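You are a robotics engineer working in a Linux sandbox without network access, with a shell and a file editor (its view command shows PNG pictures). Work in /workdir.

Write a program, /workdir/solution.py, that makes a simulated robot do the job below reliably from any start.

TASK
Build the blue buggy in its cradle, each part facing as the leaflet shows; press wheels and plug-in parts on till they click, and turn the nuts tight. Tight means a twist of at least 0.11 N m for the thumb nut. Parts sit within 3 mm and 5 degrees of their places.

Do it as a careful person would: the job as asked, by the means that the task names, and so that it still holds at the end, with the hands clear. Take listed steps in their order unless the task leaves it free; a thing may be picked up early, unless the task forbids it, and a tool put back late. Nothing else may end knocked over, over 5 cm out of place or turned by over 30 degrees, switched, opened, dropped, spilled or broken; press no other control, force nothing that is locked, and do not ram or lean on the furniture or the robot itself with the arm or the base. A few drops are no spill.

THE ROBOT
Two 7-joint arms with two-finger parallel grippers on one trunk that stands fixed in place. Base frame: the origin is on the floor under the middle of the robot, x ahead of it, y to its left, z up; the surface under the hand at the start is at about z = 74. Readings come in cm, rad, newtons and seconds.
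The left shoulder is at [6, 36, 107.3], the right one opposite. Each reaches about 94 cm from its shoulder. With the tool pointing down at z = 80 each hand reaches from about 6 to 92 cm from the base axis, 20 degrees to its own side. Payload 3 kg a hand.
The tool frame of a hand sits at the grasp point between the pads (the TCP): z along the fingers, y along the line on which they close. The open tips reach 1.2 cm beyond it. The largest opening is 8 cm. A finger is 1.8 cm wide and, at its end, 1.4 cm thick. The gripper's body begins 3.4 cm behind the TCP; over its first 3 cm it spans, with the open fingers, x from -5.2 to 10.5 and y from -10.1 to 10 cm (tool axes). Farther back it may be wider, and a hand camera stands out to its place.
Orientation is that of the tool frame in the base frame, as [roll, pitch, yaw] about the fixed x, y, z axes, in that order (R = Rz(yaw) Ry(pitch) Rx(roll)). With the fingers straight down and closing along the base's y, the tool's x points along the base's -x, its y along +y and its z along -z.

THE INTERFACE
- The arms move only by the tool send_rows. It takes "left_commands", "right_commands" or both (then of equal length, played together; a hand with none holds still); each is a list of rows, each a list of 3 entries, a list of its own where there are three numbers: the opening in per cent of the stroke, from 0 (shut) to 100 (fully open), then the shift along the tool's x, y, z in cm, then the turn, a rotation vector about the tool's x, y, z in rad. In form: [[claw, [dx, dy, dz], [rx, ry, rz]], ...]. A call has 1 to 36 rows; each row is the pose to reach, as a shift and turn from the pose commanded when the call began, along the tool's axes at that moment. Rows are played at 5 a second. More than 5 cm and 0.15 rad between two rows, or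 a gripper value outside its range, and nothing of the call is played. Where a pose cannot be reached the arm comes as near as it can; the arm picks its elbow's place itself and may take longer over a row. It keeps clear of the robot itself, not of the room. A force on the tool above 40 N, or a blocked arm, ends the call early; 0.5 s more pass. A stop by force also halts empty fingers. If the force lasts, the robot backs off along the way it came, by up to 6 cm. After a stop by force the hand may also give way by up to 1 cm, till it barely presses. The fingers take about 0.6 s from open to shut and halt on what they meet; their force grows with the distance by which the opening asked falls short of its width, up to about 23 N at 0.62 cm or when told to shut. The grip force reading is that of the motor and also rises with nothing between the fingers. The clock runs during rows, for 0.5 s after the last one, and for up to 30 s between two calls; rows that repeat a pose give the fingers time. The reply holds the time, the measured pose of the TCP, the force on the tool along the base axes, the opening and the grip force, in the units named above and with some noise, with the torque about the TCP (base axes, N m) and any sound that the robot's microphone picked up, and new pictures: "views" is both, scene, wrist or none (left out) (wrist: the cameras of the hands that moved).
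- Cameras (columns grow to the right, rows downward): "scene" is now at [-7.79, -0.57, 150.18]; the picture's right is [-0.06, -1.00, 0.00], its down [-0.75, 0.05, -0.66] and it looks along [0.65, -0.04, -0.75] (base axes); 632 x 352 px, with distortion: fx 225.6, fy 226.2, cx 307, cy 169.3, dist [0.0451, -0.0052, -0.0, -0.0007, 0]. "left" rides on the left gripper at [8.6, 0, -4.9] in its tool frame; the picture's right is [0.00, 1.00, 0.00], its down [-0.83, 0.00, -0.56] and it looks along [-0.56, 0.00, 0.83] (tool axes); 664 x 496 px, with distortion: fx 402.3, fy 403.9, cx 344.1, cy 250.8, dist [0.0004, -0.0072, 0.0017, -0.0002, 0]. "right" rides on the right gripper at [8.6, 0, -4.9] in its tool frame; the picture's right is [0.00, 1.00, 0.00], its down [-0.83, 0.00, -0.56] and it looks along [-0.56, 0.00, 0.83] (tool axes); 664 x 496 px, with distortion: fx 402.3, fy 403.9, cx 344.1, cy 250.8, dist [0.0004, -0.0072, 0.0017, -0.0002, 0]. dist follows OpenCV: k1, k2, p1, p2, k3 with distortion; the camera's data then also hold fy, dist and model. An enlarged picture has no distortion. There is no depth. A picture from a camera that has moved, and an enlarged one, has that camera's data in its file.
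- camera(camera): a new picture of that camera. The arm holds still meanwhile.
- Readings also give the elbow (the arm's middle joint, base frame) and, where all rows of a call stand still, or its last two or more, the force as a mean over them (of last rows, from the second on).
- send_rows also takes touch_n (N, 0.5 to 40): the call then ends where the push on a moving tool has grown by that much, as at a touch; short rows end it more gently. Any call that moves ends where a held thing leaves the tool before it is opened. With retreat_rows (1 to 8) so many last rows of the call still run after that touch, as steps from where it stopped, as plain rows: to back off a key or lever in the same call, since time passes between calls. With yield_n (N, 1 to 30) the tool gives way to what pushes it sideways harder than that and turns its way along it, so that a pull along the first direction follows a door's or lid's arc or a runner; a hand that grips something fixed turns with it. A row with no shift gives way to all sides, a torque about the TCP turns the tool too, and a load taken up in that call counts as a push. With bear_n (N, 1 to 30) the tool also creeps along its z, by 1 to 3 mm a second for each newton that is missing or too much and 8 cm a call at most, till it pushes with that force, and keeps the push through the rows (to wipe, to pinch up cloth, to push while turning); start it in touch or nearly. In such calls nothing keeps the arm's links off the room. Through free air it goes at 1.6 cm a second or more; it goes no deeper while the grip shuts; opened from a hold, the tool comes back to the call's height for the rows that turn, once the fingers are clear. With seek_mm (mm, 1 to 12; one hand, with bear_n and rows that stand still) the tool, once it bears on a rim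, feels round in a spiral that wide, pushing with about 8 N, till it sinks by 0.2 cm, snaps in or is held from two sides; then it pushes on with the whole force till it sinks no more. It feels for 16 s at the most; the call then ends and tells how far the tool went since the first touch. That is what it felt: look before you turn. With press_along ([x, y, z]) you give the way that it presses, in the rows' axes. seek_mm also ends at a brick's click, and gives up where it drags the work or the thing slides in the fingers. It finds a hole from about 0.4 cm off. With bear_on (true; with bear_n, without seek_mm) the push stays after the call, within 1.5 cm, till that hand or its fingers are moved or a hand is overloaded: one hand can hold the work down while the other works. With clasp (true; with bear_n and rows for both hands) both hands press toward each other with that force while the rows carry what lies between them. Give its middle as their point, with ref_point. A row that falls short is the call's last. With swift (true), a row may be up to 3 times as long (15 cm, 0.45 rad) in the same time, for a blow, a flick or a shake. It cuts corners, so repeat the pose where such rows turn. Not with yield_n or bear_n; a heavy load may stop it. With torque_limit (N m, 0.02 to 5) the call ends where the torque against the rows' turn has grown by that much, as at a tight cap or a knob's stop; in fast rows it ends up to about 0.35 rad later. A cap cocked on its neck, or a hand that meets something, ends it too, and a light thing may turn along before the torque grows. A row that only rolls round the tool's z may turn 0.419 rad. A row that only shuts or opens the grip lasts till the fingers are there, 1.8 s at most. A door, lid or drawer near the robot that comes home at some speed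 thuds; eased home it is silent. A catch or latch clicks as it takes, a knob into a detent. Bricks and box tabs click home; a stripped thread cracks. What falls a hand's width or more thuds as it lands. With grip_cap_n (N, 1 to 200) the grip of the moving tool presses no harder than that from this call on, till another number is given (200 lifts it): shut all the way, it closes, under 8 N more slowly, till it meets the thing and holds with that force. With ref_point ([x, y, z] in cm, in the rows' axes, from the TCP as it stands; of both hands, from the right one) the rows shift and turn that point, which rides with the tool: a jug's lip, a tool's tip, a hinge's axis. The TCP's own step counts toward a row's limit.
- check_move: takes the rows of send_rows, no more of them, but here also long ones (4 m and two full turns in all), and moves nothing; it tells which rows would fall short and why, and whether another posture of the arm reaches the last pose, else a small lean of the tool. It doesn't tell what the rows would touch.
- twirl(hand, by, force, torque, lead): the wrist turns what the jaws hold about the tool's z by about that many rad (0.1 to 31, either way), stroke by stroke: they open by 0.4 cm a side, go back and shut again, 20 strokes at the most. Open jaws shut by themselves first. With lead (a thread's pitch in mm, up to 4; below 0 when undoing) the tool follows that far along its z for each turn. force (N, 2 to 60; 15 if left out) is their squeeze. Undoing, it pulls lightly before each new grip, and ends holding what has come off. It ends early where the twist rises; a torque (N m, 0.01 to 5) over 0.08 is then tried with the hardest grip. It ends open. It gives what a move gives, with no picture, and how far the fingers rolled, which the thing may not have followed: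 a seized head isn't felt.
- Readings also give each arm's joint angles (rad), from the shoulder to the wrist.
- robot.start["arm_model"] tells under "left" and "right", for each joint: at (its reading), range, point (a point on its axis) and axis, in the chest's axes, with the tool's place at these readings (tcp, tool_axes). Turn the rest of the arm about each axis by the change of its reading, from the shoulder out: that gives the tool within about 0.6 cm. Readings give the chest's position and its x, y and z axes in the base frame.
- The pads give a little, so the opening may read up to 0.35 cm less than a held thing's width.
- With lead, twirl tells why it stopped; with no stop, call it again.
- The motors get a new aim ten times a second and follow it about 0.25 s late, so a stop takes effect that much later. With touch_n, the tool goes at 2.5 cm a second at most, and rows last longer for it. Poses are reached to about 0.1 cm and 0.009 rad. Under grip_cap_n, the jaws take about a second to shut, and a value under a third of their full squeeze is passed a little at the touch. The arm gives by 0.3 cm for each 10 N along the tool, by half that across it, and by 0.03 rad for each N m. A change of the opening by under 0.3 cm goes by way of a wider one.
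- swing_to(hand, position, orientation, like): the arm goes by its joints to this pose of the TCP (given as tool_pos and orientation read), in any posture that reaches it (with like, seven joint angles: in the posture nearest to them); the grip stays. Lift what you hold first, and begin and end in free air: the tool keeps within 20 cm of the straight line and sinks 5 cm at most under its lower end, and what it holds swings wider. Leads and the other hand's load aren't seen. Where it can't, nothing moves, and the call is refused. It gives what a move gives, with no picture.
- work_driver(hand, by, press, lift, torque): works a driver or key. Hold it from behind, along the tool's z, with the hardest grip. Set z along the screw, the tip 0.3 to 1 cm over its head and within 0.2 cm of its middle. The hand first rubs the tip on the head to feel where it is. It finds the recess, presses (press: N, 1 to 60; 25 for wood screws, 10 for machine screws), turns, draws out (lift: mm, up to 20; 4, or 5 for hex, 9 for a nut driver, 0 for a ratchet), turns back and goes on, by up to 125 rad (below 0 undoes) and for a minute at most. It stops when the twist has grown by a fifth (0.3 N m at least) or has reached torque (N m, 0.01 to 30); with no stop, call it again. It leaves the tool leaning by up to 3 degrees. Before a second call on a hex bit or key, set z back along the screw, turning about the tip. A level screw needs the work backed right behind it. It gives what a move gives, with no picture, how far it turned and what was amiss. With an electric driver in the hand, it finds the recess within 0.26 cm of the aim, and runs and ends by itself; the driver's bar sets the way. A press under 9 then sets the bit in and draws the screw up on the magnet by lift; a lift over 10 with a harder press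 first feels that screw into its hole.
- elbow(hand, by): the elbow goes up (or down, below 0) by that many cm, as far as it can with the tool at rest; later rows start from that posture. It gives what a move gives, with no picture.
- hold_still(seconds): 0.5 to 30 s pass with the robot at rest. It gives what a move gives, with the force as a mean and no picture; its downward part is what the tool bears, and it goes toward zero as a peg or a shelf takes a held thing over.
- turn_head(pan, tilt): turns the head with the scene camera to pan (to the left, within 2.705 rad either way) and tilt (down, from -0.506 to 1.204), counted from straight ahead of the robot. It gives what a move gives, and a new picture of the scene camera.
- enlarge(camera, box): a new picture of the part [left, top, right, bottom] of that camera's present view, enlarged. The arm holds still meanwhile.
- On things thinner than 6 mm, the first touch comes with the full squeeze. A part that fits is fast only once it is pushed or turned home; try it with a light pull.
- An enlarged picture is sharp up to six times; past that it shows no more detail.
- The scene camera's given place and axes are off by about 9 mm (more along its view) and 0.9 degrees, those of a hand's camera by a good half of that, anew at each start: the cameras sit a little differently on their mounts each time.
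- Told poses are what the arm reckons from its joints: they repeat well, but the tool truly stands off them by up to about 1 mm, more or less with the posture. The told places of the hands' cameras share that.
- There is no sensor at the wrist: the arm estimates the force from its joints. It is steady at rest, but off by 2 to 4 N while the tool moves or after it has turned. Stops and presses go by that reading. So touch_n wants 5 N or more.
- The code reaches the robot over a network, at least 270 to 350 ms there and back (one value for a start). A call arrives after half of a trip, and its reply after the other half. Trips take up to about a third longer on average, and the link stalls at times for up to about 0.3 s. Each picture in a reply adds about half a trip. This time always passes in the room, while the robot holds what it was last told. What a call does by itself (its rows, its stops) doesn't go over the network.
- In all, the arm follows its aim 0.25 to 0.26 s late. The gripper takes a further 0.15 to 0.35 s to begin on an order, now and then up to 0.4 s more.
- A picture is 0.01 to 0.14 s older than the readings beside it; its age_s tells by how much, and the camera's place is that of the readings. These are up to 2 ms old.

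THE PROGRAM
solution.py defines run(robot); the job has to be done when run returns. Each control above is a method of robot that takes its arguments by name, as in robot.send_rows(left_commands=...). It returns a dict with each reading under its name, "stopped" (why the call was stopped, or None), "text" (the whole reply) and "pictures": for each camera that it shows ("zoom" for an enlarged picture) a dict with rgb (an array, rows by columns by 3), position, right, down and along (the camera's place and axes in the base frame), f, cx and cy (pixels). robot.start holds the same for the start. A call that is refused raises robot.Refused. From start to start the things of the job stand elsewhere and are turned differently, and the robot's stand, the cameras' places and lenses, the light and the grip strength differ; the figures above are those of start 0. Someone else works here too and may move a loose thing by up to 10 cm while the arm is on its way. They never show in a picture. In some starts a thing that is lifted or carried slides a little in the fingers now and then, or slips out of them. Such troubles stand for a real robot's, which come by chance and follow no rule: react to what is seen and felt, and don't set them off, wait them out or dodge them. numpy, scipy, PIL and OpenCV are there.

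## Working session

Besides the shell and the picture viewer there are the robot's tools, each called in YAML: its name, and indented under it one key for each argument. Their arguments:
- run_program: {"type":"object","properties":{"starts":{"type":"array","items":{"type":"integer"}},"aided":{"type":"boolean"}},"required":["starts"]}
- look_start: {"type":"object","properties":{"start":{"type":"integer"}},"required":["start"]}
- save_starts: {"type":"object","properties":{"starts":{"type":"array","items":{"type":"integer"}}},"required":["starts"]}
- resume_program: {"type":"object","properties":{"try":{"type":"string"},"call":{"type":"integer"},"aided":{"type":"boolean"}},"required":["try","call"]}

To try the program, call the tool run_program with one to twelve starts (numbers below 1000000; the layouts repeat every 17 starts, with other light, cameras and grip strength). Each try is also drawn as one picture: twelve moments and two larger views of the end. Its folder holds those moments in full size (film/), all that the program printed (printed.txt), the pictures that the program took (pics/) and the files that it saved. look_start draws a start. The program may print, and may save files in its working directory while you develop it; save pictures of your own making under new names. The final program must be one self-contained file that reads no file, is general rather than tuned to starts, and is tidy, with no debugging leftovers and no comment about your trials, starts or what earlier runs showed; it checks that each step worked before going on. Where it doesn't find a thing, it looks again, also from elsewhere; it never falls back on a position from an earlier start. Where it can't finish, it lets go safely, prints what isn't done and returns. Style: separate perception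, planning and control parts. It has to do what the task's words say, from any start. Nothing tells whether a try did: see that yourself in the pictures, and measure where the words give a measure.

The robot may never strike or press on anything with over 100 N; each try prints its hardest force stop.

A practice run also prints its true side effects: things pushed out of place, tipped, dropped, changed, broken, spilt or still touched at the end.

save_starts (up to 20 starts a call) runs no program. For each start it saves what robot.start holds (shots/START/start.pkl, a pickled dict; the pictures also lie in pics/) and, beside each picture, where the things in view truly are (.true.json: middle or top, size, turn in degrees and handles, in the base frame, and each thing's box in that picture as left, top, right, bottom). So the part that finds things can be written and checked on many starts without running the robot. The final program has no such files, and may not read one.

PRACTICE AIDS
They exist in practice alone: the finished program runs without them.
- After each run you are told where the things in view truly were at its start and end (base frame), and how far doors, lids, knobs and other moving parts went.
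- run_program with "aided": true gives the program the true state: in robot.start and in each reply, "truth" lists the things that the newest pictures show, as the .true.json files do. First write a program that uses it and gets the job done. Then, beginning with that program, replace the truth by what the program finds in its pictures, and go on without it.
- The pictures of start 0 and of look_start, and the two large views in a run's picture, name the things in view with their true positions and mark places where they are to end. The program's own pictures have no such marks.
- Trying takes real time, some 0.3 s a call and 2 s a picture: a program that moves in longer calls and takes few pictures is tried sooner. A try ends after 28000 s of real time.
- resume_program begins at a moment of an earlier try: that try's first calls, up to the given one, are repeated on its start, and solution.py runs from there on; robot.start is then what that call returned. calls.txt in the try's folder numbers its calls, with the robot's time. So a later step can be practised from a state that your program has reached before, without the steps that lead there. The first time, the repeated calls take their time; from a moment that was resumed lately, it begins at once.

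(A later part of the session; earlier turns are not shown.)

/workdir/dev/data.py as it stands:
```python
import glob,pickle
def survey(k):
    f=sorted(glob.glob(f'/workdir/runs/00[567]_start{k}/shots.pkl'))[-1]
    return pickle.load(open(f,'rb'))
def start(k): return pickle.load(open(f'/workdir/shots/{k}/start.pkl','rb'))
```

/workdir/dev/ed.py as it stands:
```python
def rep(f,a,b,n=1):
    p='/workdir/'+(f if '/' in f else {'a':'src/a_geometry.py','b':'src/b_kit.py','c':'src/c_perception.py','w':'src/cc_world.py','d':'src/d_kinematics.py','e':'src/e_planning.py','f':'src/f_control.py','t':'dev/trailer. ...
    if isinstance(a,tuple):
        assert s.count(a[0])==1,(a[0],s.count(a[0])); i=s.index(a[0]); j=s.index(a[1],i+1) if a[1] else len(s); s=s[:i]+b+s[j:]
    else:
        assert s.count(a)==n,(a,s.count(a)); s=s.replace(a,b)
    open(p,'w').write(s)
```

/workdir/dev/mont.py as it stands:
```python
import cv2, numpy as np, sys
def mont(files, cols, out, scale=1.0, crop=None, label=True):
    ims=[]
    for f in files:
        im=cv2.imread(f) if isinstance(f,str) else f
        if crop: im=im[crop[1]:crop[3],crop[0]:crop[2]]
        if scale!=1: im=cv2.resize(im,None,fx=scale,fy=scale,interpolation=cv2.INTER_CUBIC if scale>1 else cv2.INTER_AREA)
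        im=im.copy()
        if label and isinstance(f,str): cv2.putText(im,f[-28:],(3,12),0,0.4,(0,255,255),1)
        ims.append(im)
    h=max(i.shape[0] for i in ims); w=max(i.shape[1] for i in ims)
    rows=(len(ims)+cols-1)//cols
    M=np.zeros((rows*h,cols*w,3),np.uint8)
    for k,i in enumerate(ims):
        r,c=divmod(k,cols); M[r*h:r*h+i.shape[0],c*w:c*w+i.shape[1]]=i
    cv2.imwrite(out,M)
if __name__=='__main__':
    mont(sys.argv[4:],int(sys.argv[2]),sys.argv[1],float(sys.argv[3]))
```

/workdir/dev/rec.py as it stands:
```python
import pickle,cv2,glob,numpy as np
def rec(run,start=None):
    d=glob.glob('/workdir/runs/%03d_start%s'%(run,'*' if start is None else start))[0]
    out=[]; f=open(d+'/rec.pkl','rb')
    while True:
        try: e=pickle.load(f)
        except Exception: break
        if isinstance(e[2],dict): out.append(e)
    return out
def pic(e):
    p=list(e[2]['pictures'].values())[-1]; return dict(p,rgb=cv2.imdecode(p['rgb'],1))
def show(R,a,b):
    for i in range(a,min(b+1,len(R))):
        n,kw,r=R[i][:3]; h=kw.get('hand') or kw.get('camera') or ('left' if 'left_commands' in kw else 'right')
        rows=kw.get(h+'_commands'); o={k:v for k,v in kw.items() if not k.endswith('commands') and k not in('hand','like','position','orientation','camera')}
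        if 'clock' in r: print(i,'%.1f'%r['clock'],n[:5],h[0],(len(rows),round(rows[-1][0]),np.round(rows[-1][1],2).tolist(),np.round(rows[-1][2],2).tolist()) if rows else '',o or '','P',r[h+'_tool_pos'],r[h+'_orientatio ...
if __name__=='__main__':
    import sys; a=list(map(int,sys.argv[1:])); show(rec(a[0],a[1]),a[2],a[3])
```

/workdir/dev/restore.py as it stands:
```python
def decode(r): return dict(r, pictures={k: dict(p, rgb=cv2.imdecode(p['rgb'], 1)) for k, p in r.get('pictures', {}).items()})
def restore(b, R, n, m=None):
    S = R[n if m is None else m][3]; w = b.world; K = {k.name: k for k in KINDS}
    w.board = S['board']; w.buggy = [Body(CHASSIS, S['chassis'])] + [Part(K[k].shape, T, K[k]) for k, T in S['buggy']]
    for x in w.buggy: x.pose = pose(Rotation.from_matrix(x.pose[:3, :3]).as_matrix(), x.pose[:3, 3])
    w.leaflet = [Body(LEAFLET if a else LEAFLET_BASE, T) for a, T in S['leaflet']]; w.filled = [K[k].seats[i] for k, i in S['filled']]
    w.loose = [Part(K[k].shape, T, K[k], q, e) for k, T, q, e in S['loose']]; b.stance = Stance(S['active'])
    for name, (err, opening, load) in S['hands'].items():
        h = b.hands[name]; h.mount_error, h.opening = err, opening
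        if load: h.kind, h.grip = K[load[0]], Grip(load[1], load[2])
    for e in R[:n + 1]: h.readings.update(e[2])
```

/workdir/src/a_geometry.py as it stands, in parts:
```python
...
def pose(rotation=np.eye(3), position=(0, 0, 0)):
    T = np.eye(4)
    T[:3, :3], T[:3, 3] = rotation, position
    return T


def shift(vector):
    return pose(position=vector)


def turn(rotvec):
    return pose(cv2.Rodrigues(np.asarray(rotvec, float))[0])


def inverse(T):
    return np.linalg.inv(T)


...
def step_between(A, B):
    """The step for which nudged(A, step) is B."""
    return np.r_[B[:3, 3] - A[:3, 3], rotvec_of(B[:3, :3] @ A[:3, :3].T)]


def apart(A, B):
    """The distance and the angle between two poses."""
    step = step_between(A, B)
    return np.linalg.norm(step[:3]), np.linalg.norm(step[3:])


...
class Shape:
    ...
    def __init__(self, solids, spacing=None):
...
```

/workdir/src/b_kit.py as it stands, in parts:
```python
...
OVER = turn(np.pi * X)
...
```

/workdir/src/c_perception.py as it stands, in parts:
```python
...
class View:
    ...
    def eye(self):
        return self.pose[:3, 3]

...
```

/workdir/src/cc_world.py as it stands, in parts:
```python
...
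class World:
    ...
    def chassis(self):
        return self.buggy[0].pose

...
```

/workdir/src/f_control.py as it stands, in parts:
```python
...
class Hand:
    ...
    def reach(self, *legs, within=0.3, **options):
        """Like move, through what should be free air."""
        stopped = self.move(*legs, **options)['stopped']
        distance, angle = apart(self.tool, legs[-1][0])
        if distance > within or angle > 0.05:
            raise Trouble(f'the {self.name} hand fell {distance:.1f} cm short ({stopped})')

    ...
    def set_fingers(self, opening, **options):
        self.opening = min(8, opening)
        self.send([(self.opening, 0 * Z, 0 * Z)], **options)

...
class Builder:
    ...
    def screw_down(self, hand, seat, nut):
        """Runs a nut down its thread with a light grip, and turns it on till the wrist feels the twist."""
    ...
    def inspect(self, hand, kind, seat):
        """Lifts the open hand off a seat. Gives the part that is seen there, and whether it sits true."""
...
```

```bash
cd /workdir && sed -n '/PLAN nut/,/TWIST/p' runs/021_start39/log.txt | head -32 | cut -c1-150; python dev/rec.py 21 39 187 218 | cut -c1-220 | sed -E 's/\[0.0, 0.0, 0.0\], //; s/\[-?3.1[0-9]*, -?0.0[0-9]*, /[/'; python dev/rec.py 21 30 185 199 | sed -E 's/\[0.0, 0.0, 0.0\], //; s/\[-?3.1[0-9]*, -?0.0[0-9]*, /[/'
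```

```text
176 347s PLAN nut [46.9 46.8 74.5] [0 0 -139] q0.95 | l lean0 w2.0 c0.7 | l lean0 w2.0 c0.3 [5.8 3.6] 1s
180 356s confirm True nut [47.1 46.8 74.5] [0 0 -139] q0.95 err[0.03 0.02 -0.13] [0.18 0.02 0.01] [-0. -0. 0.] q [0.81 0.83]
182 361s gap 1.9 36.1
185 365s held [0.08 -0.02 -0.21] [1.4 -0.4 -0. ] q [0.97 1.04] err [-0.09 0.01 0.03]
185 365s buggy 0.74 [-0.03 0.05 0.11] [0. -0. -0.3]
187 368s held [-0. -0.03 -0.03] [0.2 -0.1 -0. ] q [1.01 1.01] err [-0.04 -0.02 0.09]
187 368s buggy 0.72 [-0. 0.02 0.13] [-0. -0. -0.2]
188 372s send_rows stopped in row 11 (left hand): TOUCH F [0.2, -1.2, 1.0]
188 372s push True [0.01 0.01 0.47] [0.2 0.3 0.5] dF [0.9 -0.8 1.8]
190 373s buggy 0.70 [-0.01 0.05 0.13] [-0. -0.1 0.2]
202 495s twirl None F [1.3, 0.2, 1.7] 10.001
203 540s twirl None F [1.4, -1.4, 0.7] 10.001
204 593s twirl None F [0.3, -0.7, 0.4] 10.001
206 595s buggy 0.76 [0.02 0.16 0.13] [0. -0.1 -1. ]
206 595s seated nut [0.04 0.01 0.06] [0. 0.2 0. ] q1.01
215 696s twirl None F [0.9, -2.0, 1.3] 10.001
216 759s twirl None F [1.3, -1.5, 1.9] 10.001
217 796s twirl the twist at the wrist rose to the torque asked for F [1.7, -1.7, 0.4] 3.176
227 811s TWIST [[0.18, 0.17, 0.3, 0.31], [0.13, 0.09, 0.14, 0.01]]
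230 815s PLAN nut [26.2 11.7 74.6] [0 0 -147] q0.86 | r lean0 w2.0 c0.8 | r lean0 w2.0 c0.1 [5.8 -3.6] 1s
235 825s confirm True nut [26.3 11.7 74.6] [0 0 -147] q0.86 err[-0.08 -0.01 -0.03] [0.1 0.01 0.01] [0. -0. -0.] q [0.98 1.01]
237 830s gap 1.79 36.0
241 836s held [-0.02 0.02 -0.09] [0.1 -0.1 0. ] q [1. 1.01] err [-0.05 0. 0.04]
241 836s buggy 0.77 [-0.05 0.14 0.11] [0. -0. -2.1]
243 838s held [0.03 -0.02 0. ] [0. -0.1 -0. ] q [0.98 0.99] err [-0.01 -0.03 0.04]
243 838s buggy 0.74 [-0.04 0.11 0.13] [-0. -0.1 -2.1]
244 842s push True [0.09 0.02 0.4 ] [0. 0.2 -0.1] dF [3.8 0.8 3.3]
246 843s buggy 0.71 [-0.07 0.12 0.12] [-0. -0.1 -2. ]
258 943s twirl the twist at the wrist rose to the torque asked for F [-1.9, -0.2, 0.3] 2.583
268 958s TWIST [[0.19, 0.13, 0.16, 0.17], [0.16, 0.17, 0.11, 0.1]]
271 962s PLAN nut [40.9 34.4 76.3] [0 0 3] q0.96 | r lean0 w2.0 c1.3 | r lean0 w2.0 c0.1 [-5.8 -3.6] 1s
274 968s confirm True nut [41. 34.4 76.3] [0 0 3] q0.96 err[-0.08 -0.02 -0.09] [0.1 -0.03 0.01] [0. -0. -0.] q [0.95 0.94]
188 371.6 send_ l (12, 0, [-0.04, 0.0, 1.31], [-0.01, -0.0, -0.0]) {'touch_n': 7} P [48.8, 9.58, 84.64] [2.615] F [0.2, -1.2, 1.0] T -0.05 g 1.9 36.4 stopped in row 11 (left hand): the force on the tool ch
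189 373.1 send_ l (1, 36, [0.0, 0.0, 0.0])  P [48.8, 9.58, 84.64] [2.615] F [-0.1, -1.7, 2.1] T -0.04 g 2.91 0.1 
191 375.5 send_ l (2, 34, [0.1, -0.03, 0.03], [0.03, -0.01, -0.0])  P [48.72, 9.64, 84.64] [2.614] F [-0.4, -0.8, 0.6] T -0.14 g 2.72 0.1 
192 381.7 send_ l (21, 0, [0.0, 0.0, 3.53]) {'grip_cap_n': 9} P [48.75, 9.63, 84.57] [-0.936] F [3.7, -2.3, 1.3] T -0.27 g 1.83 8.6 
193 389.7 send_ l (29, 0, [0.0, 0.0, 0.26]) {'grip_cap_n': 9} P [48.74, 9.66, 84.58] [-1.197] F [1.4, 3.2, 0.8] T -0.25 g 1.95 9.7 
194 398.2 send_ l (30, 0, [0.0, 0.0, 0.03]) {'grip_cap_n': 9} P [48.73, 9.64, 84.59] [-1.23] F [1.7, -1.8, 0.3] T -0.23 g 1.83 8.0 
195 406.7 send_ l (30, 0, [-0.0, -0.0, -0.01]) {'grip_cap_n': 9} P [48.74, 9.64, 84.54] [-1.218] F [2.8, -1.7, 3.1] T -0.17 g 1.83 9.5 
196 415.1 send_ l (30, 0, [-0.0, -0.0, -0.01]) {'grip_cap_n': 9} P [48.74, 9.64, 84.55] [-1.211] F [2.3, -0.7, 1.1] T -0.22 g 1.82 8.5 
197 423.5 send_ l (30, 0, [0.0, 0.0, 0.01]) {'grip_cap_n': 9} P [48.74, 9.6, 84.58] [-1.227] F [4.4, 0.0, 1.8] T -0.2 g 1.82 8.0 
198 431.9 send_ l (30, 0, [0.0, 0.0, 0.0]) {'grip_cap_n': 9} P [48.73, 9.67, 84.53] [-1.217] F [0.5, -1.0, 2.2] T -0.21 g 1.88 10.6 
199 441.0 send_ l (30, 0, [-0.0, -0.0, -0.01]) {'grip_cap_n': 9} P [48.81, 9.69, 84.67] [-1.213] F [4.6, 2.0, -0.7] T -0.09 g 1.81 9.0 
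200 447.7 send_ l (18, 0, [-0.0, -0.0, -4.83]) {'grip_cap_n': 9} P [48.68, 9.58, 84.63] [-2.662] F [1.0, -1.3, 0.1] T 0.01 g 1.85 6.3 
201 450.0 send_ l (6, 34, [0.0, 0.0, 1.77]) {'grip_cap_n': 200} P [48.64, 9.61, 84.6] [1.845] F [0.3, -0.2, 2.1] T -0.19 g 2.74 0.0 
202 495.1 twirl l  {'by': 10, 'lead': 0.8, 'torque': 0.17} P [48.86, 9.61, 84.72] [1.276] F [1.3, 0.2, 1.7] T -0.13 g 3.0 0.0 
203 540.1 twirl l  {'by': 10, 'lead': 0.8, 'torque': 0.17} P [48.86, 9.54, 84.76] [0.7] F [1.4, -1.4, 0.7] T -0.2 g 3.09 0.1 
204 593.1 twirl l  {'by': 10, 'lead': 0.8, 'torque': 0.17} P [48.99, 9.76, 84.79] [0.145] F [0.3, -0.7, 0.4] T -0.25 g 3.01 0.1 
205 595.2 send_ l (6, 34, [0.02, -0.0, -5.0], [-0.0, 0.0, -0.0])  P [48.99, 9.75, 89.78] [0.145] F [1.1, -1.0, 1.7] T -0.27 g 2.72 0.0 
207 600.1 swing l   P [48.73, 9.52, 87.53] [2.608] F [-0.3, -0.2, -1.1] T -0.06 g 2.72 0.2 
208 602.3 send_ l (7, 34, [-0.01, 0.16, 2.92], [-0.0, -0.0, 0.0])  P [48.81, 9.63, 84.58] [2.613] F [0.6, 0.5, 1.7] T -0.11 g 2.72 0.1 
209 608.9 send_ l (21, 0, [0.0, 0.0, 3.53]) {'grip_cap_n': 9} P [48.79, 9.66, 84.59] [-0.92] F [1.5, 1.5, 3.2] T -0.25 g 1.93 10.1 
210 617.2 send_ l (29, 0, [0.0, 0.0, 0.26]) {'grip_cap_n': 9} P [48.84, 9.69, 84.56] [-1.189] F [4.9, 1.8, 1.6] T -0.17 g 1.9 8.2 
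211 626.1 send_ l (30, 0, [0.0, 0.0, 0.02]) {'grip_cap_n': 9} P [48.85, 9.67, 84.56] [-1.208] F [0.8, 0.1, 1.8] T -0.27 g 1.9 8.4 
212 634.5 send_ l (30, 0, [0.0, 0.0, 0.02]) {'grip_cap_n': 9} P [48.84, 9.68, 84.57] [-1.229] F [2.3, 0.6, 1.9] T -0.3 g 1.9 7.2 
213 641.0 send_ l (18, 0, [-0.0, -0.0, -4.69]) {'grip_cap_n': 9} P [48.77, 9.57, 84.58] [-2.815] F [1.0, -0.4, -0.5] T -0.03 g 1.88 7.5 
214 643.6 send_ l (6, 34, [0.0, 0.0, 1.63]) {'grip_cap_n': 200} P [48.79, 9.59, 84.56] [1.831] F [0.4, -0.9, 1.5] T -0.14 g 2.67 0.1 
215 696.3 twirl l  {'by': 10, 'lead': 0.8, 'torque': 0.17} P [48.93, 9.58, 84.65] [1.27] F [0.9, -2.0, 1.3] T -0.22 g 2.9 0.1 
216 759.4 twirl l  {'by': 10, 'lead': 0.8, 'torque': 0.17} P [48.96, 9.63, 84.78] [0.724] F [1.3, -1.5, 1.9] T -0.35 g 3.05 0.0 
217 795.5 twirl l  {'by': 10, 'lead': 0.8, 'torque': 0.17} P [48.91, 9.59, 84.76] [1.672] F [1.7, -1.7, 0.4] T -0.18 g 2.95 0.0 the twist at the wrist rose to the torque asked for
218 797.1 send_ l (1, 34, [0.0, 0.0, 0.0]) {'grip_cap_n': 200} P [48.91, 9.59, 84.76] [1.672] F [1.8, -1.4, 0.6] T -0.16 g 2.74 0.0 
185 374.3 send_ r (1, 36, [0.0, 0.0, 0.0])  P [48.78, -12.6, 84.41] [-2.606] F [0.8, 0.4, 1.7] T -0.03 g 2.9 0.0 
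187 377.0 send_ r (2, 34, [-0.01, -0.02, -0.15], [0.0, -0.0, -0.0])  P [48.82, -12.62, 84.57] [-2.606] F [0.3, -0.4, 1.2] T -0.05 g 2.7 0.0 
188 384.4 send_ r (25, 0, [0.0, 0.0, 1.98]) {'grip_cap_n': 9} P [48.81, -12.58, 84.49] [1.693] F [6.3, 0.9, -2.2] T -0.16 g 1.83 7.9 
189 393.0 send_ r (30, 0, [0.0, 0.0, 0.1]) {'grip_cap_n': 9} P [48.85, -12.61, 84.52] [1.59] F [6.9, 0.9, -1.5] T -0.04 g 1.83 8.3 
190 402.2 send_ r (30, 0, [-0.0, -0.0, -0.01]) {'grip_cap_n': 9} P [48.83, -12.62, 84.51] [1.601] F [5.6, 0.5, -1.7] T 0.01 g 1.83 7.6 
191 410.7 send_ r (30, 0, [0.0, 0.0, 0.0]) {'grip_cap_n': 9} P [48.83, -12.63, 84.59] [1.592] F [6.8, 0.9, -1.7] T -0.01 g 1.83 7.5 
192 419.9 send_ r (30, 0, [-0.0, -0.0, -0.01]) {'grip_cap_n': 9} P [48.81, -12.66, 84.61] [1.611] F [5.9, 0.0, -2.5] T -0.19 g 1.82 7.2 
193 428.5 send_ r (30, 0, [0.0, 0.0, 0.01]) {'grip_cap_n': 9} P [48.84, -12.62, 84.46] [1.592] F [6.6, 0.5, -1.6] T -0.04 g 1.83 7.1 
194 438.0 send_ r (30, 0, [0.0, 0.0, 0.0]) {'grip_cap_n': 9} P [48.8, -12.6, 84.48] [1.592] F [5.9, -0.7, -2.0] T -0.19 g 1.94 7.7 
195 447.1 send_ r (30, 0, [-0.0, -0.0, -0.0]) {'grip_cap_n': 9} P [48.79, -12.58, 84.51] [1.595] F [6.4, -1.1, -1.3] T -0.1 g 1.89 8.7 
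196 454.2 send_ r (18, 0, [-0.0, -0.0, -4.84]) {'grip_cap_n': 9} P [48.83, -12.64, 84.56] [0.15] F [-4.5, -0.9, 3.0] T -0.11 g 1.82 7.4 
197 456.7 send_ r (6, 34, [0.0, 0.0, 1.83]) {'grip_cap_n': 200} P [48.82, -12.57, 84.51] [-1.688] F [-2.2, 0.3, 1.7] T 0.09 g 2.72 0.0 
198 504.7 twirl r  {'by': 10, 'lead': 0.8, 'torque': 0.17} P [48.7, -12.76, 84.5] [1.894] F [5.3, -0.7, -2.6] T 0.1 g 3.11 0.0 
199 539.1 twirl r  {'by': 10, 'lead': 0.8, 'torque': 0.17} P [48.67, -12.69, 84.52] [3.104] F [2.2, 0.3, -0.7] T 0.03 g 3.11 0.1 the twist at the wrist rose to the torque asked for
```

```bash
cd /workdir && cat > /tmp/t.py <<'EOF'
exec(open('/workdir/dev/lib.py').read())
for s in 26,28,29,30,31,33,38,39,40:
    R=rec(21,s); i=0; bad=False
    while i<len(R) and not bad:
        if R[i][1].get('grip_cap_n')==9:
            h='left' if 'left_commands' in R[i][1] else 'right'; j=i
            while R[j][1].get('grip_cap_n')==9: j+=1
            c=R[i][3]['chassis']; P=np.array([R[k][2][h+'_tool_pos'] for k in range(i,j)]); g=[R[k][2][h+'_finger_gap'] for k in range(i,j)]
            bad=min(g)<1; k=j
            while not R[k][2].get('pictures'): k+=1
            t0=[t for t in R[i-2][2]['truth'] if t['name']=='thumb nut' and np.linalg.norm(t['centre'][:2]-P[0,:2])<1][0]
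            if P[0,0]<c[0,3]: print(s,i,h[0],'cz %.2f'%c[2,3],'nut',t0['centre'],'off',(P[:,:2].mean(0)-t0['centre'][:2]).round(2),'z',(P[:,2]-83.8).round(2),'ok',sum(np.array(g)>1),[(t['centre'],t.get('turn',t.get('yaw')),t.get('tilt')) for t in R[k][2]['truth'] if t['name']=='upper deck'] if bad else '')
            i=j
        i+=1
EOF
python /tmp/t.py
```

```text
26 283 l cz 78.51 nut [52.2, 14.6, 83.7] off [-0.    0.02] z [0.79 0.81 0.82 0.92 0.84 0.91 0.94 0.96 0.86] ok 9 
26 326 r cz 78.44 nut [52.1, 7.6, 83.7] off [0.06 0.01] z [0.8  0.79 0.77 0.8  0.85 0.89 0.76 0.92 0.88] ok 9 
28 285 l cz 78.43 nut [37.3, 4.9, 83.7] off [-0.01 -0.01] z [0.59 0.59 0.58 0.58 0.56 0.58 0.59 0.6  0.55] ok 0 [([46.6, 5.5, 82.5], -134.0, 3)]
29 252 l cz 78.38 nut [47.1, -7.3, 83.7] off [-0.03 -0.05] z [0.68 0.77 0.8  0.81 0.79 0.7  0.72 0.75 0.72] ok 9 
29 281 l cz 78.30 nut [47.3, -0.1, 83.7] off [ 0.02 -0.09] z [0.67 0.67 0.67 0.75 0.57 0.57 0.6  0.55 0.62] ok 3 [([52.4, 6.3, 80.8], -89.0, 7)]
30 267 l cz 78.37 nut [37.3, -5.1, 83.7] off [-0.03 -0.12] z [0.67 0.69 0.77 0.72 0.74 0.76 0.72 0.7  0.73] ok 3 [([46.4, -6.4, 82.6], -93.0, 2)]
31 229 r cz 78.45 nut [37.1, 2.6, 83.7] off [-0.02  0.07] z [0.75 0.85 0.82 0.85 0.78 0.79 0.79 0.81 0.81] ok 9 
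31 257 l cz 78.44 nut [37.3, 9.9, 83.7] off [-0.01  0.09] z [0.77 0.79 0.8  0.81 0.77 0.79 0.78 0.81 0.84] ok 9 
33 261 l cz 78.35 nut [42.1, 2.7, 83.7] off [-0.13  0.05] z [0.54 0.54 0.56 0.54 0.61 0.57 0.59 0.59 0.59] ok 5 [([39.9, -3.9, 81.2], 83.0, 12)]
38 203 l cz 78.38 nut [37.1, -2.3, 83.7] off [-0.1  0.1] z [0.64 0.62 0.72 0.64 0.61 0.61 0.6  0.57 0.62] ok 2 [([39.0, -9.5, 80.8], -174.0, 7)]
39 286 r cz 78.44 nut [37.1, 2.7, 83.7] off [-0.05 -0.09] z [0.62 0.66 0.6  0.6  0.62 0.57 0.65 0.66 0.64] ok 9 
39 387 r cz 78.41 nut [37.3, 9.8, 83.7] off [ 0.   -0.08] z [0.84 0.85 0.87 0.87 0.82 0.86 0.86 0.95 0.79] ok 9 
40 237 r cz 78.43 nut [42.2, 2.4, 83.7] off [-0.01  0.07] z [0.72 0.74 0.72 0.8  0.79 0.77 0.79 0.88 0.76] ok 9 
```

```bash
cd /workdir && python - <<'EOF'
exec(open('/workdir/dev/lib.py').read())
R=rec(21,39); print([t for t in R[190][2]['truth'] if t['name']=='thumb nut'][0], R[190][2]['left_joint angles'])
EOF
cat > solution.py <<'EOF'
import numpy as np
def run(robot):
    out=open('log.txt','w')
    def say(*a): print(*a,file=out,flush=True)
    def send(rows,**k): return robot.send_rows(left_commands=[[g*12.5,[0,0,z],[0,0,float(a)]] for g,z,a in rows],**k)
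    def nut():
        r=robot.camera(camera='left'); t=min([t for t in r['truth'] if t['name']=='thumb nut'],key=lambda t:-t['centre'][2]); d=[t for t in r['truth'] if t['name']=='upper deck'][0]
        return t['centre'][2],t['yaw']-d['yaw']
    def rolls(g,a,b,n=4): return [(g,0,x) for x in np.linspace(a,b,n+1)]
    def log(n,r): say(n,'%.1f'%r['clock'],r['left_tool_pos'],r['left_orientation'][2],'T',r['left_wrist_torque'][2],'g',r['left_finger_gap'],r['left_grasp_force'],(r['stopped'] or '')[:150],[l for l in r['text'].split('\n') if 'heard' in l])
    Q=np.pi/2; Y0=3*np.pi/4
    r=send([(2.7,0.35,0.12),(2.7,0.39,0.259)]); log('start',r)
    def back(r,g,**k): return send(rolls(2.7,0,r['left_orientation'][2]-Y0)+[(g,0,r['left_orientation'][2]-Y0)],**k)
    for i,lim in enumerate([0.08,0.1,0.12,0.14,0.16,0.18]*2):
        r=back(r,0,grip_cap_n=22); r=send(rolls(0,0,Q,4 if i<6 else 10)[1:],torque_limit=lim); log('free %s'%lim,r)
    say(nut())
    for i in range(3):
        r=back(r,2.7) if i==0 else r
        r=send((rolls(0,0,Q)+rolls(2.7,Q,0))*3,grip_cap_n=10); log('batch',r); say(nut())
    n=0
    for i in range(24):
        r=back(r,0,grip_cap_n=22); r=send(rolls(0,0,Q,10)[1:],torque_limit=0.18); log('tight',r); say(nut()); n+=bool(r['stopped'])
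        if n>7: break
    for lim in 0.22,0.26,0.3,0.35,0.4:
        r=back(r,0,grip_cap_n=22); r=send(rolls(0,0,Q,10)[1:],torque_limit=lim); log('more %s'%lim,r); say(nut())
    r=back(r,2.7)
EOF
```

```text
Traceback (most recent call last):
  File "<stdin>", line 2, in <module>
KeyError: 'left_joint angles'
```

resume_program:
  try: "021_start39"
  call: 190
  aided: true

```text
start 39: the program ran to its end; ended at 632 s after 103 calls; force stops 0; side effects: none; picture: runs/022_start39/film.png
truly, at the start (base frame, cm): drive motor middle [36.6, 19.4, 76.9], turned 5.0 degrees; drive motor middle [36.6, -7.3, 76.9], turned 175.0 degrees; buggy battery middle [47.2, 17.6, 77.4], turned 25.0 degrees; deck spacer middle [31.6, 6.0, 77.7], turned 165.0 degrees; deck spacer middle [48.6, 25.7, 77.7], turned 148.0 degrees; deck spacer middle [50.4, 38.7, 77.7], turned 82.0 degrees; deck spacer middle [56.8, 13.6, 77.7], turned 6.0 degrees; upper deck middle [51.2, -7.4, 77.4], turned 94.0 degrees; drive wheel middle [33.2, 42.2, 75.3], turned -179.0 degrees; drive wheel middle [29.2, -23.7, 76.5], turned -174.0 degrees; thumb nut middle [29.3, 29.6, 76.4], turned -1.0 degrees; thumb nut middle [41.1, 34.4, 76.4], turned 160.0 degrees; thumb nut middle [47.1, 46.8, 74.6], turned 148.0 degrees; thumb nut middle [26.4, 11.7, 74.6], turned 157.0 degrees; computer board middle [42.6, -23.2, 76.8], turned 10.0 degrees; driver board middle [56.3, 7.5, 76.9], turned 130.0 degrees
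truly, at the end (base frame, cm): drive motor middle [42.4, 10.3, 79.5], turned 10.0 degrees; deck spacer middle [48.9, 9.6, 80.3], turned -157.0 degrees; deck spacer middle [37.3, 9.9, 80.3], turned 128.0 degrees; deck spacer middle [48.7, 2.4, 80.3], turned 27.0 degrees; upper deck middle [43.0, 6.1, 82.2], turned -92.0 degrees; drive wheel middle [33.2, 42.3, 75.3], turned -180.0 degrees; drive wheel middle [29.2, -23.7, 76.5], turned -174.0 degrees; thumb nut middle [29.3, 29.6, 76.4], turned -1.0 degrees; thumb nut middle [41.1, 34.4, 76.4], turned 160.0 degrees; thumb nut middle [48.9, 9.5, 83.2], turned 66.0 degrees; thumb nut middle [26.4, 11.7, 74.6], turned 157.0 degrees; computer board middle [42.6, -23.2, 76.8], turned 11.0 degrees; driver board middle [56.3, 7.5, 76.9], turned 130.0 degrees; range finder middle [26.2, -2.2, 76.1], turned 0.0 degrees; light bar middle [28.3, 19.6, 76.6], turned 58.0 degrees; light bar middle [64.4, 33.9, 74.8], turned -44.0 degrees
```

```bash
cd /workdir; cat runs/022*/log.txt | sed 's/(left hand): the torque.*asked//' | cut -c1-200 | awk '/^\(/{printf " %s",$0; next}{printf "\n%s",$0}'
```

```text
start 375.3 [48.78, 9.63, 84.21] 2.348 T -0.11 g 2.72 0.1  []
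free 0.08 379.3 [48.83, 9.57, 84.24] 0.787 T -0.1 g 1.82 20.5  []
free 0.1 384.2 [48.82, 9.62, 84.22] 0.785 T -0.18 g 1.82 20.2  []
free 0.12 389.2 [48.82, 9.56, 84.25] 0.787 T -0.21 g 1.81 21.1  []
free 0.14 394.6 [48.8, 9.58, 84.23] 0.782 T 0.05 g 1.81 20.9  []
free 0.16 399.7 [48.84, 9.58, 84.22] 0.792 T -0.06 g 1.81 21.9  []
free 0.18 404.7 [48.86, 9.58, 84.25] 0.773 T -0.34 g 1.81 22.0  []
free 0.08 410.7 [48.85, 9.62, 84.23] 0.79 T -0.27 g 1.81 20.6  []
free 0.1 417.4 [48.85, 9.57, 84.27] 0.785 T -0.07 g 1.81 21.4  []
free 0.12 423.6 [48.82, 9.6, 84.27] 0.789 T -0.19 g 1.81 20.9  []
free 0.14 430.7 [48.84, 9.59, 84.23] 0.786 T -0.07 g 1.81 21.4  []
free 0.16 435.4 [48.83, 9.6, 84.24] 2.063 T 0.18 g 1.81 21.2 stopped in row 3 ; the commanded pose is now the measured one []
free 0.18 441.8 [48.87, 9.58, 84.24] 0.785 T -0.33 g 1.81 20.9  [] (83.5, -67.0)
batch 455.8 [48.83, 9.64, 84.27] 2.366 T -0.11 g 2.74 0.2  [] (83.4, 24.0)
batch 467.4 [48.81, 9.58, 84.31] 2.363 T -0.18 g 2.73 0.1  [] (83.3, 113.0)
batch 479.2 [48.81, 9.56, 84.22] 2.36 T -0.15 g 2.73 0.0  [] (83.3, 203.0)
tight 485.2 [48.89, 9.57, 84.25] 0.779 T -0.15 g 1.81 21.1  [] (83.3, 113.0)
tight 491.9 [48.87, 9.58, 84.26] 0.785 T -0.01 g 1.81 20.2  [] (83.2, 24.0)
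tight 498.6 [48.88, 9.57, 84.26] 0.782 T -0.11 g 1.81 20.6  [] (83.2, -66.0)
tight 505.5 [48.9, 9.57, 84.26] 0.791 T -0.06 g 1.81 20.7  [] (83.2, 204.0)
tight 511.3 [48.87, 9.6, 84.23] 1.712 T -0.13 g 1.81 20.8 stopped in row 5 ; the commanded pose is now the measured one [] (83.2, 167.0)
tight 519.0 [48.9, 9.57, 84.25] 0.792 T 0.13 g 1.85 20.3  [] (83.2, 165.0)
tight 524.0 [48.84, 9.58, 84.25] 2.199 T 0.06 g 1.9 22.6 stopped in row 2 ; the commanded pose is now the measured one [] (83.2, 165.0)
tight 531.8 [48.87, 9.54, 84.26] 0.789 T 0.02 g 1.83 21.4  [] (83.2, 164.0)
tight 540.1 [48.92, 9.55, 84.3] 0.789 T 0.09 g 1.83 20.6  [] (83.2, 164.0)
tight 547.9 [48.93, 9.57, 84.28] 0.784 T 0.05 g 1.83 19.7  [] (83.2, 163.0)
tight 555.7 [48.96, 9.61, 84.28] 0.782 T -0.04 g 1.82 20.1  [] (83.2, 162.0)
tight 560.8 [48.86, 9.57, 84.27] 2.293 T 0.23 g 1.85 21.5 stopped in row 2 ; the commanded pose is now the measured one [] (83.2, 162.0)
tight 568.6 [48.91, 9.56, 84.31] 0.785 T -0.05 g 1.81 20.4  [] (83.2, 161.0)
tight 573.8 [48.87, 9.58, 84.3] 2.271 T 0.08 g 1.85 19.7 stopped in row 2 ; the commanded pose is now the measured one [] (83.2, 161.0)
tight 578.5 [48.88, 9.56, 84.28] 2.311 T 0.23 g 1.83 21.1 stopped in row 2 ; the commanded pose is now the measured one [] (83.2, 161.0)
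tight 583.3 [48.89, 9.56, 84.27] 2.33 T 0.26 g 1.81 21.0 stopped in row 2 ; the commanded pose is now the measured one [] (83.2, 160.0)
tight 588.1 [48.89, 9.56, 84.26] 2.323 T 0.31 g 1.82 18.8 stopped in row 2 ; the commanded pose is now the measured one [] (83.2, 160.0)
tight 592.9 [48.88, 9.57, 84.25] 2.294 T 0.16 g 1.83 22.2 stopped in row 2 ; the commanded pose is now the measured one [] (83.2, 159.0)
more 0.22 597.6 [48.88, 9.57, 84.24] 2.321 T 0.19 g 1.82 20.8 stopped in row 2 ; the commanded pose is now the measured one [] (83.2, 159.0)
more 0.26 605.7 [48.92, 9.57, 84.28] 0.777 T -0.14 g 1.81 21.2  [] (83.2, 158.0)
more 0.3 613.8 [48.86, 9.53, 84.29] 0.778 T -0.19 g 1.81 21.1  [] (83.2, 158.0)
more 0.35 621.6 [48.89, 9.54, 84.28] 0.787 T -0.11 g 1.81 20.4  [] (83.2, 158.0)
more 0.4 629.5 [48.88, 9.54, 84.28] 0.791 T -0.2 g 1.81 20.1  [] (83.2, 158.0)
```

```bash
cd /workdir && cat > /tmp/e.py <<'EOF'
import sys; sys.path.insert(0,'/workdir/dev')
from ed import rep
rep('f',('''    NUT_PITCH, NUT_TWIST = 0.08, 0.17''','''    def __init__(self, robot):
        self.world'''),'''    # With a squeeze of NUT_SQUEEZE (N) the pads slip on a nut at about 0.25 N m: it is then tight, and the thread safe.
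    NUT_PITCH, NUT_SQUEEZE, NUT_TWIST = 0.08, 22, 0.17

''')
rep('f',('''    def screw_down(self, hand, seat, nut):''','''    def inspect('''),'''    def screw_down(self, hand, seat, nut):
        """Runs a nut down its thread and tells whether the wrist then feels the twist, twice.

        It goes by quarter turns about the buggy's length, so that the fingers never sweep over the sensor's socket.
        """
        opening, quarter, deck = 2.7, np.pi / 2, (self.world.chassis @ seat)[2, 3]
        hold = hand.stroke_start(pose(self.world.chassis[:3, :3], (*nut.pose[:2, 3], deck + 1.7)) @ OVER @ turn(np.pi / 4 * Z), quarter)
        hand.opening = opening
        hand.reach((shift(Z) @ hand.tool, 0.5))
        hand.reach((shift(Z) @ hold, 1), (hold, 0.4))

        def rolls(gap, start, end, count=5):
            home = step_between(np.eye(4), inverse(hand.tool) @ hold)
            return [(gap, home[:3] / 2, (home[5] + angle) * Z) for angle in np.linspace(start, end, count)]

        turns = np.clip(nut.pose[2, 3] - deck + 0.15, 0, nut.kind.thread) / self.NUT_PITCH
        for _ in range(round(turns / 0.75) + 1):
            if hand.send((rolls(0, 0, quarter) + rolls(opening, quarter, 0)) * 3, grip_cap_n=self.NUT_SQUEEZE)['stopped']:
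                hand.set_fingers(opening)
                return False
        felt = 0
        for _ in range(16):
            hand.send(rolls(0, 0, 0, 1))
            if felt < 2 and hand.gap > 1.5:
                felt += 'torque' in (hand.send(rolls(0, 0, quarter, 11), torque_limit=self.NUT_TWIST)['stopped'] or '')
            hand.send(rolls(opening, apart(hand.tool, hold)[1], 0))
        return felt == 2

''')
EOF
grep -n "PLAN batt" -A28 runs/021_start27/log.txt | head -60 | cut -c1-170; tail -12 runs/021_start40/log.txt | cut -c1-170; cat dev/t27.py; grep -o "stopped in row 2.*" runs/022*/log.txt | head -1
```

```text
26:66 146s PLAN battery [58.1 49.3 75.1] [90 0 -171] q1.00 | l lean11 w3.3 c0.3 | r lean0 w2.4 c0.5 [0. 0.] HANDOVER 1s
27-69 154s confirm True battery [58.1 49.3 75.1] [90 0 -171] q1.00 err[-0.04 -0.19 -0.05] [-0.03 -0.01 0.01] [-0. 0. -0.1] q [0.82 0.84]
28-71 159s gap 3.28 31.3
29-75 167s held [0.09 0.08 0.02] [-0. 0.1 0.1] q [0.83 0.83] err [-0.01 -0.11 -0.06]
30-76 169s TROUBLE the right arm has no free way
31-79 172s held [0.05 -0.06 -0.03] [0. -0. -0.2] q [0.73 0.74] err [0.01 -0.08 -0.05]
32-80 176s send_rows stopped in row 9 (left hand): TOUCH F [-0.7, -2.2, 2.2]
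33-89 195s forgot battery [50.1 33.7 80.5] [-64 -51 -157] q0.00 err[0.39 1.25 3.17]
34-89 195s found battery [49.7 32.2 77.1] [-100 0 -151] q1.02 err[-0.01 -0.29 -0.15]
35-89 195s stock: missing [] chassis [52.9 10.96 78.37]
36-95 208s stock: missing [] chassis [52.9 10.96 78.37]
37-99 215s examine battery [49.6 32.5 77.6] [-46 0 -151] q0.88 err[-0.1 -0.01 0.31] 2 moved 0.54 0.95
38-99 215s PLAN None | - | - SPOT 1s
39-99 215s TROUBLE no hand can get at the battery
40-105 229s stock: missing [] chassis [52.9 10.96 78.37]
41-109 242s examine battery [49.7 32.5 77.3] [0 0 29] q0.81 err[0.03 0.01 -0. ] 2 moved 0.34 0.80
42:109 242s PLAN battery [49.7 32.5 77.3] [0 0 29] q0.81 | l lean0 w2.4 c0.3 | l lean0 w2.4 c0.2 [0. 0.] 0s
43-112 248s confirm False battery [49.7 32.5 77.3] [0 0 29] q0.81 err[0.03 0.01 -0. ] [0. 0. 0.] [0. 0. 0.] q [0.57 0.94]
44-112 248s TROUBLE the battery does not lie as it did
45-119 262s stock: missing [] chassis [52.9 10.96 78.37]
46-123 274s examine battery [49.7 32.4 77.2] [102 0 29] q1.04 err[-0.03 -0.13 -0.08] 2 moved 0.17 1.78
47:123 274s PLAN battery [49.7 32.4 77.2] [102 0 29] q1.04 | l lean12 w3.3 c1.5 | r lean11 w2.4 c0.6 [0. 0.] HANDOVER 1s
48-126 282s confirm True battery [49.7 32.3 77.3] [102 0 29] q1.04 err[0.02 -0.16 -0.04] [0.04 -0.02 0.04] [-0.2 -0.1 -0. ] q [1.13 0.96]
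49-128 286s gap 3.29 31.1
50-132 292s held [-0.07 0.02 -0.01] [-0.1 0. -0.5] q [0.81 0.81] err [-0.03 -0.06 -0.08]
51-133 294s REFUSED swing_to it found no way there; nothing moved
52-133 294s TROUBLE swing_to was refused: it found no way there; nothing moved
53-134 297s REFUSED swing_to it found no way there; nothing moved
54-134 297s TROUBLE swing_to was refused: it found no way there; nothing moved
55-135 299s REFUSED swing_to it found no way there; nothing moved
56-135 299s TROUBLE swing_to was refused: it found no way there; nothing moved
57-136 301s REFUSED swing_to it found no way there; nothing moved
58-136 301s TROUBLE swing_to was refused: it found no way there; nothing moved
59-140 310s held [-0.04 -0.06 -0.04] [-0.1 -0. 0.1] q [1.06 1.07] err [-0.01 -0.12 -0.03]
60-150 331s stock: missing [] chassis [52.9 10.96 78.37]
61-156 348s stock: missing [] chassis [52.9 10.96 78.37]
62-160 355s examine battery [50.1 33.8 76.9] [90 0 166] q1.06 err[-0.03 -0.12 -0.1 ] 2 moved 0.08 0.00
63:160 355s PLAN battery [50.1 33.8 76.9] [90 0 166] q1.06 | l lean11 w3.3 c0.4 | r lean0 w2.4 c0.5 [0. 0.] HANDOVER 1s
64-163 361s confirm True battery [50.1 33.8 76.9] [90 0 166] q1.06 err[-0.04 -0.14 -0.06] [-0.01 -0.02 0.04] [-0. -0. -0.] q [1.13 1.14]
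65-165 367s gap 3.28 31.1
66-169 373s held [-0.03 0.04 -0.02] [-0. 0.1 0.1] q [0.81 0.82] err [-0.01 -0.12 -0.01]
67-170 375s TROUBLE the right arm has no free way
68-173 379s held [0.05 0.03 -0.03] [0. 0.2 0.1] q [0.7 0.71] err [0.04 -0.12 -0.06]
69-174 382s send_rows stopped in row 9 (left hand): TOUCH F [-0.8, -2.0, 0.7]
70-183 403s forgot battery [50.1 33.8 80.5] [-65 -51 -157] q0.00 err[0.47 0.81 3.17]
71-183 403s found battery [49.6 32.9 76.9] [-90 0 -153] q0.86 err[-0.01 -0.07 -0.36]
72-183 403s stock: missing [] chassis [52.9 10.96 78.37]
73-189 416s stock: missing [] chassis [52.9 10.96 78.37]
74-193 426s examine battery [49.6 32.8 77.2] [-90 -4 -151] q0.99 err[-0.03 -0.18 -0.07] 2 moved 0.31 0.07
75:193 426s PLAN battery [49.6 32.8 77.2] [-90 -4 -151] q0.99 | l lean4 w3.3 c0.6 | r lean11 w2.4 c0.6 [0. 0.] HANDOVER 1s
76-196 432s confirm True battery [49.6 32.8 77.3] [-90 -4 -151] q0.99 err[0.01 -0.17 -0.01] [0.03 0.02 0.06] [-0.3 -0.1 -0.1] q [1.14 0.92]
77-198 438s gap 3.28 30.8
78-202 444s held [-0.03 0.04 -0.04] [0. 0.3 0.2] q [0.71 0.71] err [-0.03 -0.09 -0.05]
79-203 445s TROUBLE the right arm has no free way
80-206 451s held [-0.01 0.02 0.02] [0.1 -0. -0.2] q [0.95 0.95] err [-0.01 -0.07 -0.04]
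81-216 472s stock: missing [] chassis [52.9 10.96 78.37]
82-222 488s stock: missing [] chassis [52.9 10.96 78.37]
83-226 496s examine battery [50.2 -16. 76.9] [-90 0 -60] q1.09 err[-0.13 -0.05 -0.07] 2 moved 0.08 0.01
84:226 496s PLAN battery [50.2 -16. 76.9] [-90 0 -60] q1.09 | l lean0 w3.3 c0.5 | r lean11 w2.4 c0.6 [0. 0.] HANDOVER 1s
85-229 503s confirm True battery [50.2 -16. 76.9] [-90 0 -60] q1.09 err[-0.09 -0.09 -0.07] [0.04 -0.04 0. ] [0. 0. -0.] q [1.12 1.11]
283 810s TROUBLE the left arm has no free way
283 810s TROUBLE the left arm has no free way
283 810s TROUBLE the left arm has no free way
283 810s TROUBLE the left arm has no free way
283 810s TROUBLE the left arm has no free way
283 810s TROUBLE the left arm has no free way
283 810s TROUBLE the left arm has no free way
283 810s TROUBLE the left arm has no free way
283 810s TROUBLE the left arm has no free way
283 810s TROUBLE the left arm has no free way
283 810s TROUBLE the left arm has no free way
283 810s END real 1500s cpu 85s
exec(open('/workdir/dev/lib.py').read())
for f in sorted(glob.glob('/workdir/runs/%s*/route*.pkl'%sys.argv[1])):
    run,k=map(int,f.split('/')[3].split('_start')); R=rec(run,k); n,S,(h,q0,q1,pts)=pickle.load(open(f,'rb'))
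    R[n]=(*R[n][:3],S); b=state(R,n); pl=b.planner; L=pl.linkages[h]; oth=b.other(b.hands[h]).bodies()
    t=time.time(); r=pl.route(h,q0,q1,pts,oth)
    path=np.linspace(q0,q1,9); T=L.forward(path)[0]
    print(run,k,n,h,r and len(r),'%.1fs'%(time.time()-t))
    if not r: print('  ',q0,q1,T[0,:3,3],T[-1,:3,3],'\n   free',np.array([room(t,pts+[0,0,0,1.2],pl.obstacles()+oth) for t in T]).round(1),'limb',pl.limb_room(h,path).round(),'dev',np.abs(T[:,:3,3]-np.linspace(T[0,:3,3],T[-1,:3,3],9)).max(0),'z',T[:,2,3].round())
stopped in row 2 (left hand): the torque grew by the amount asked; the commanded pose is now the measured one []
```

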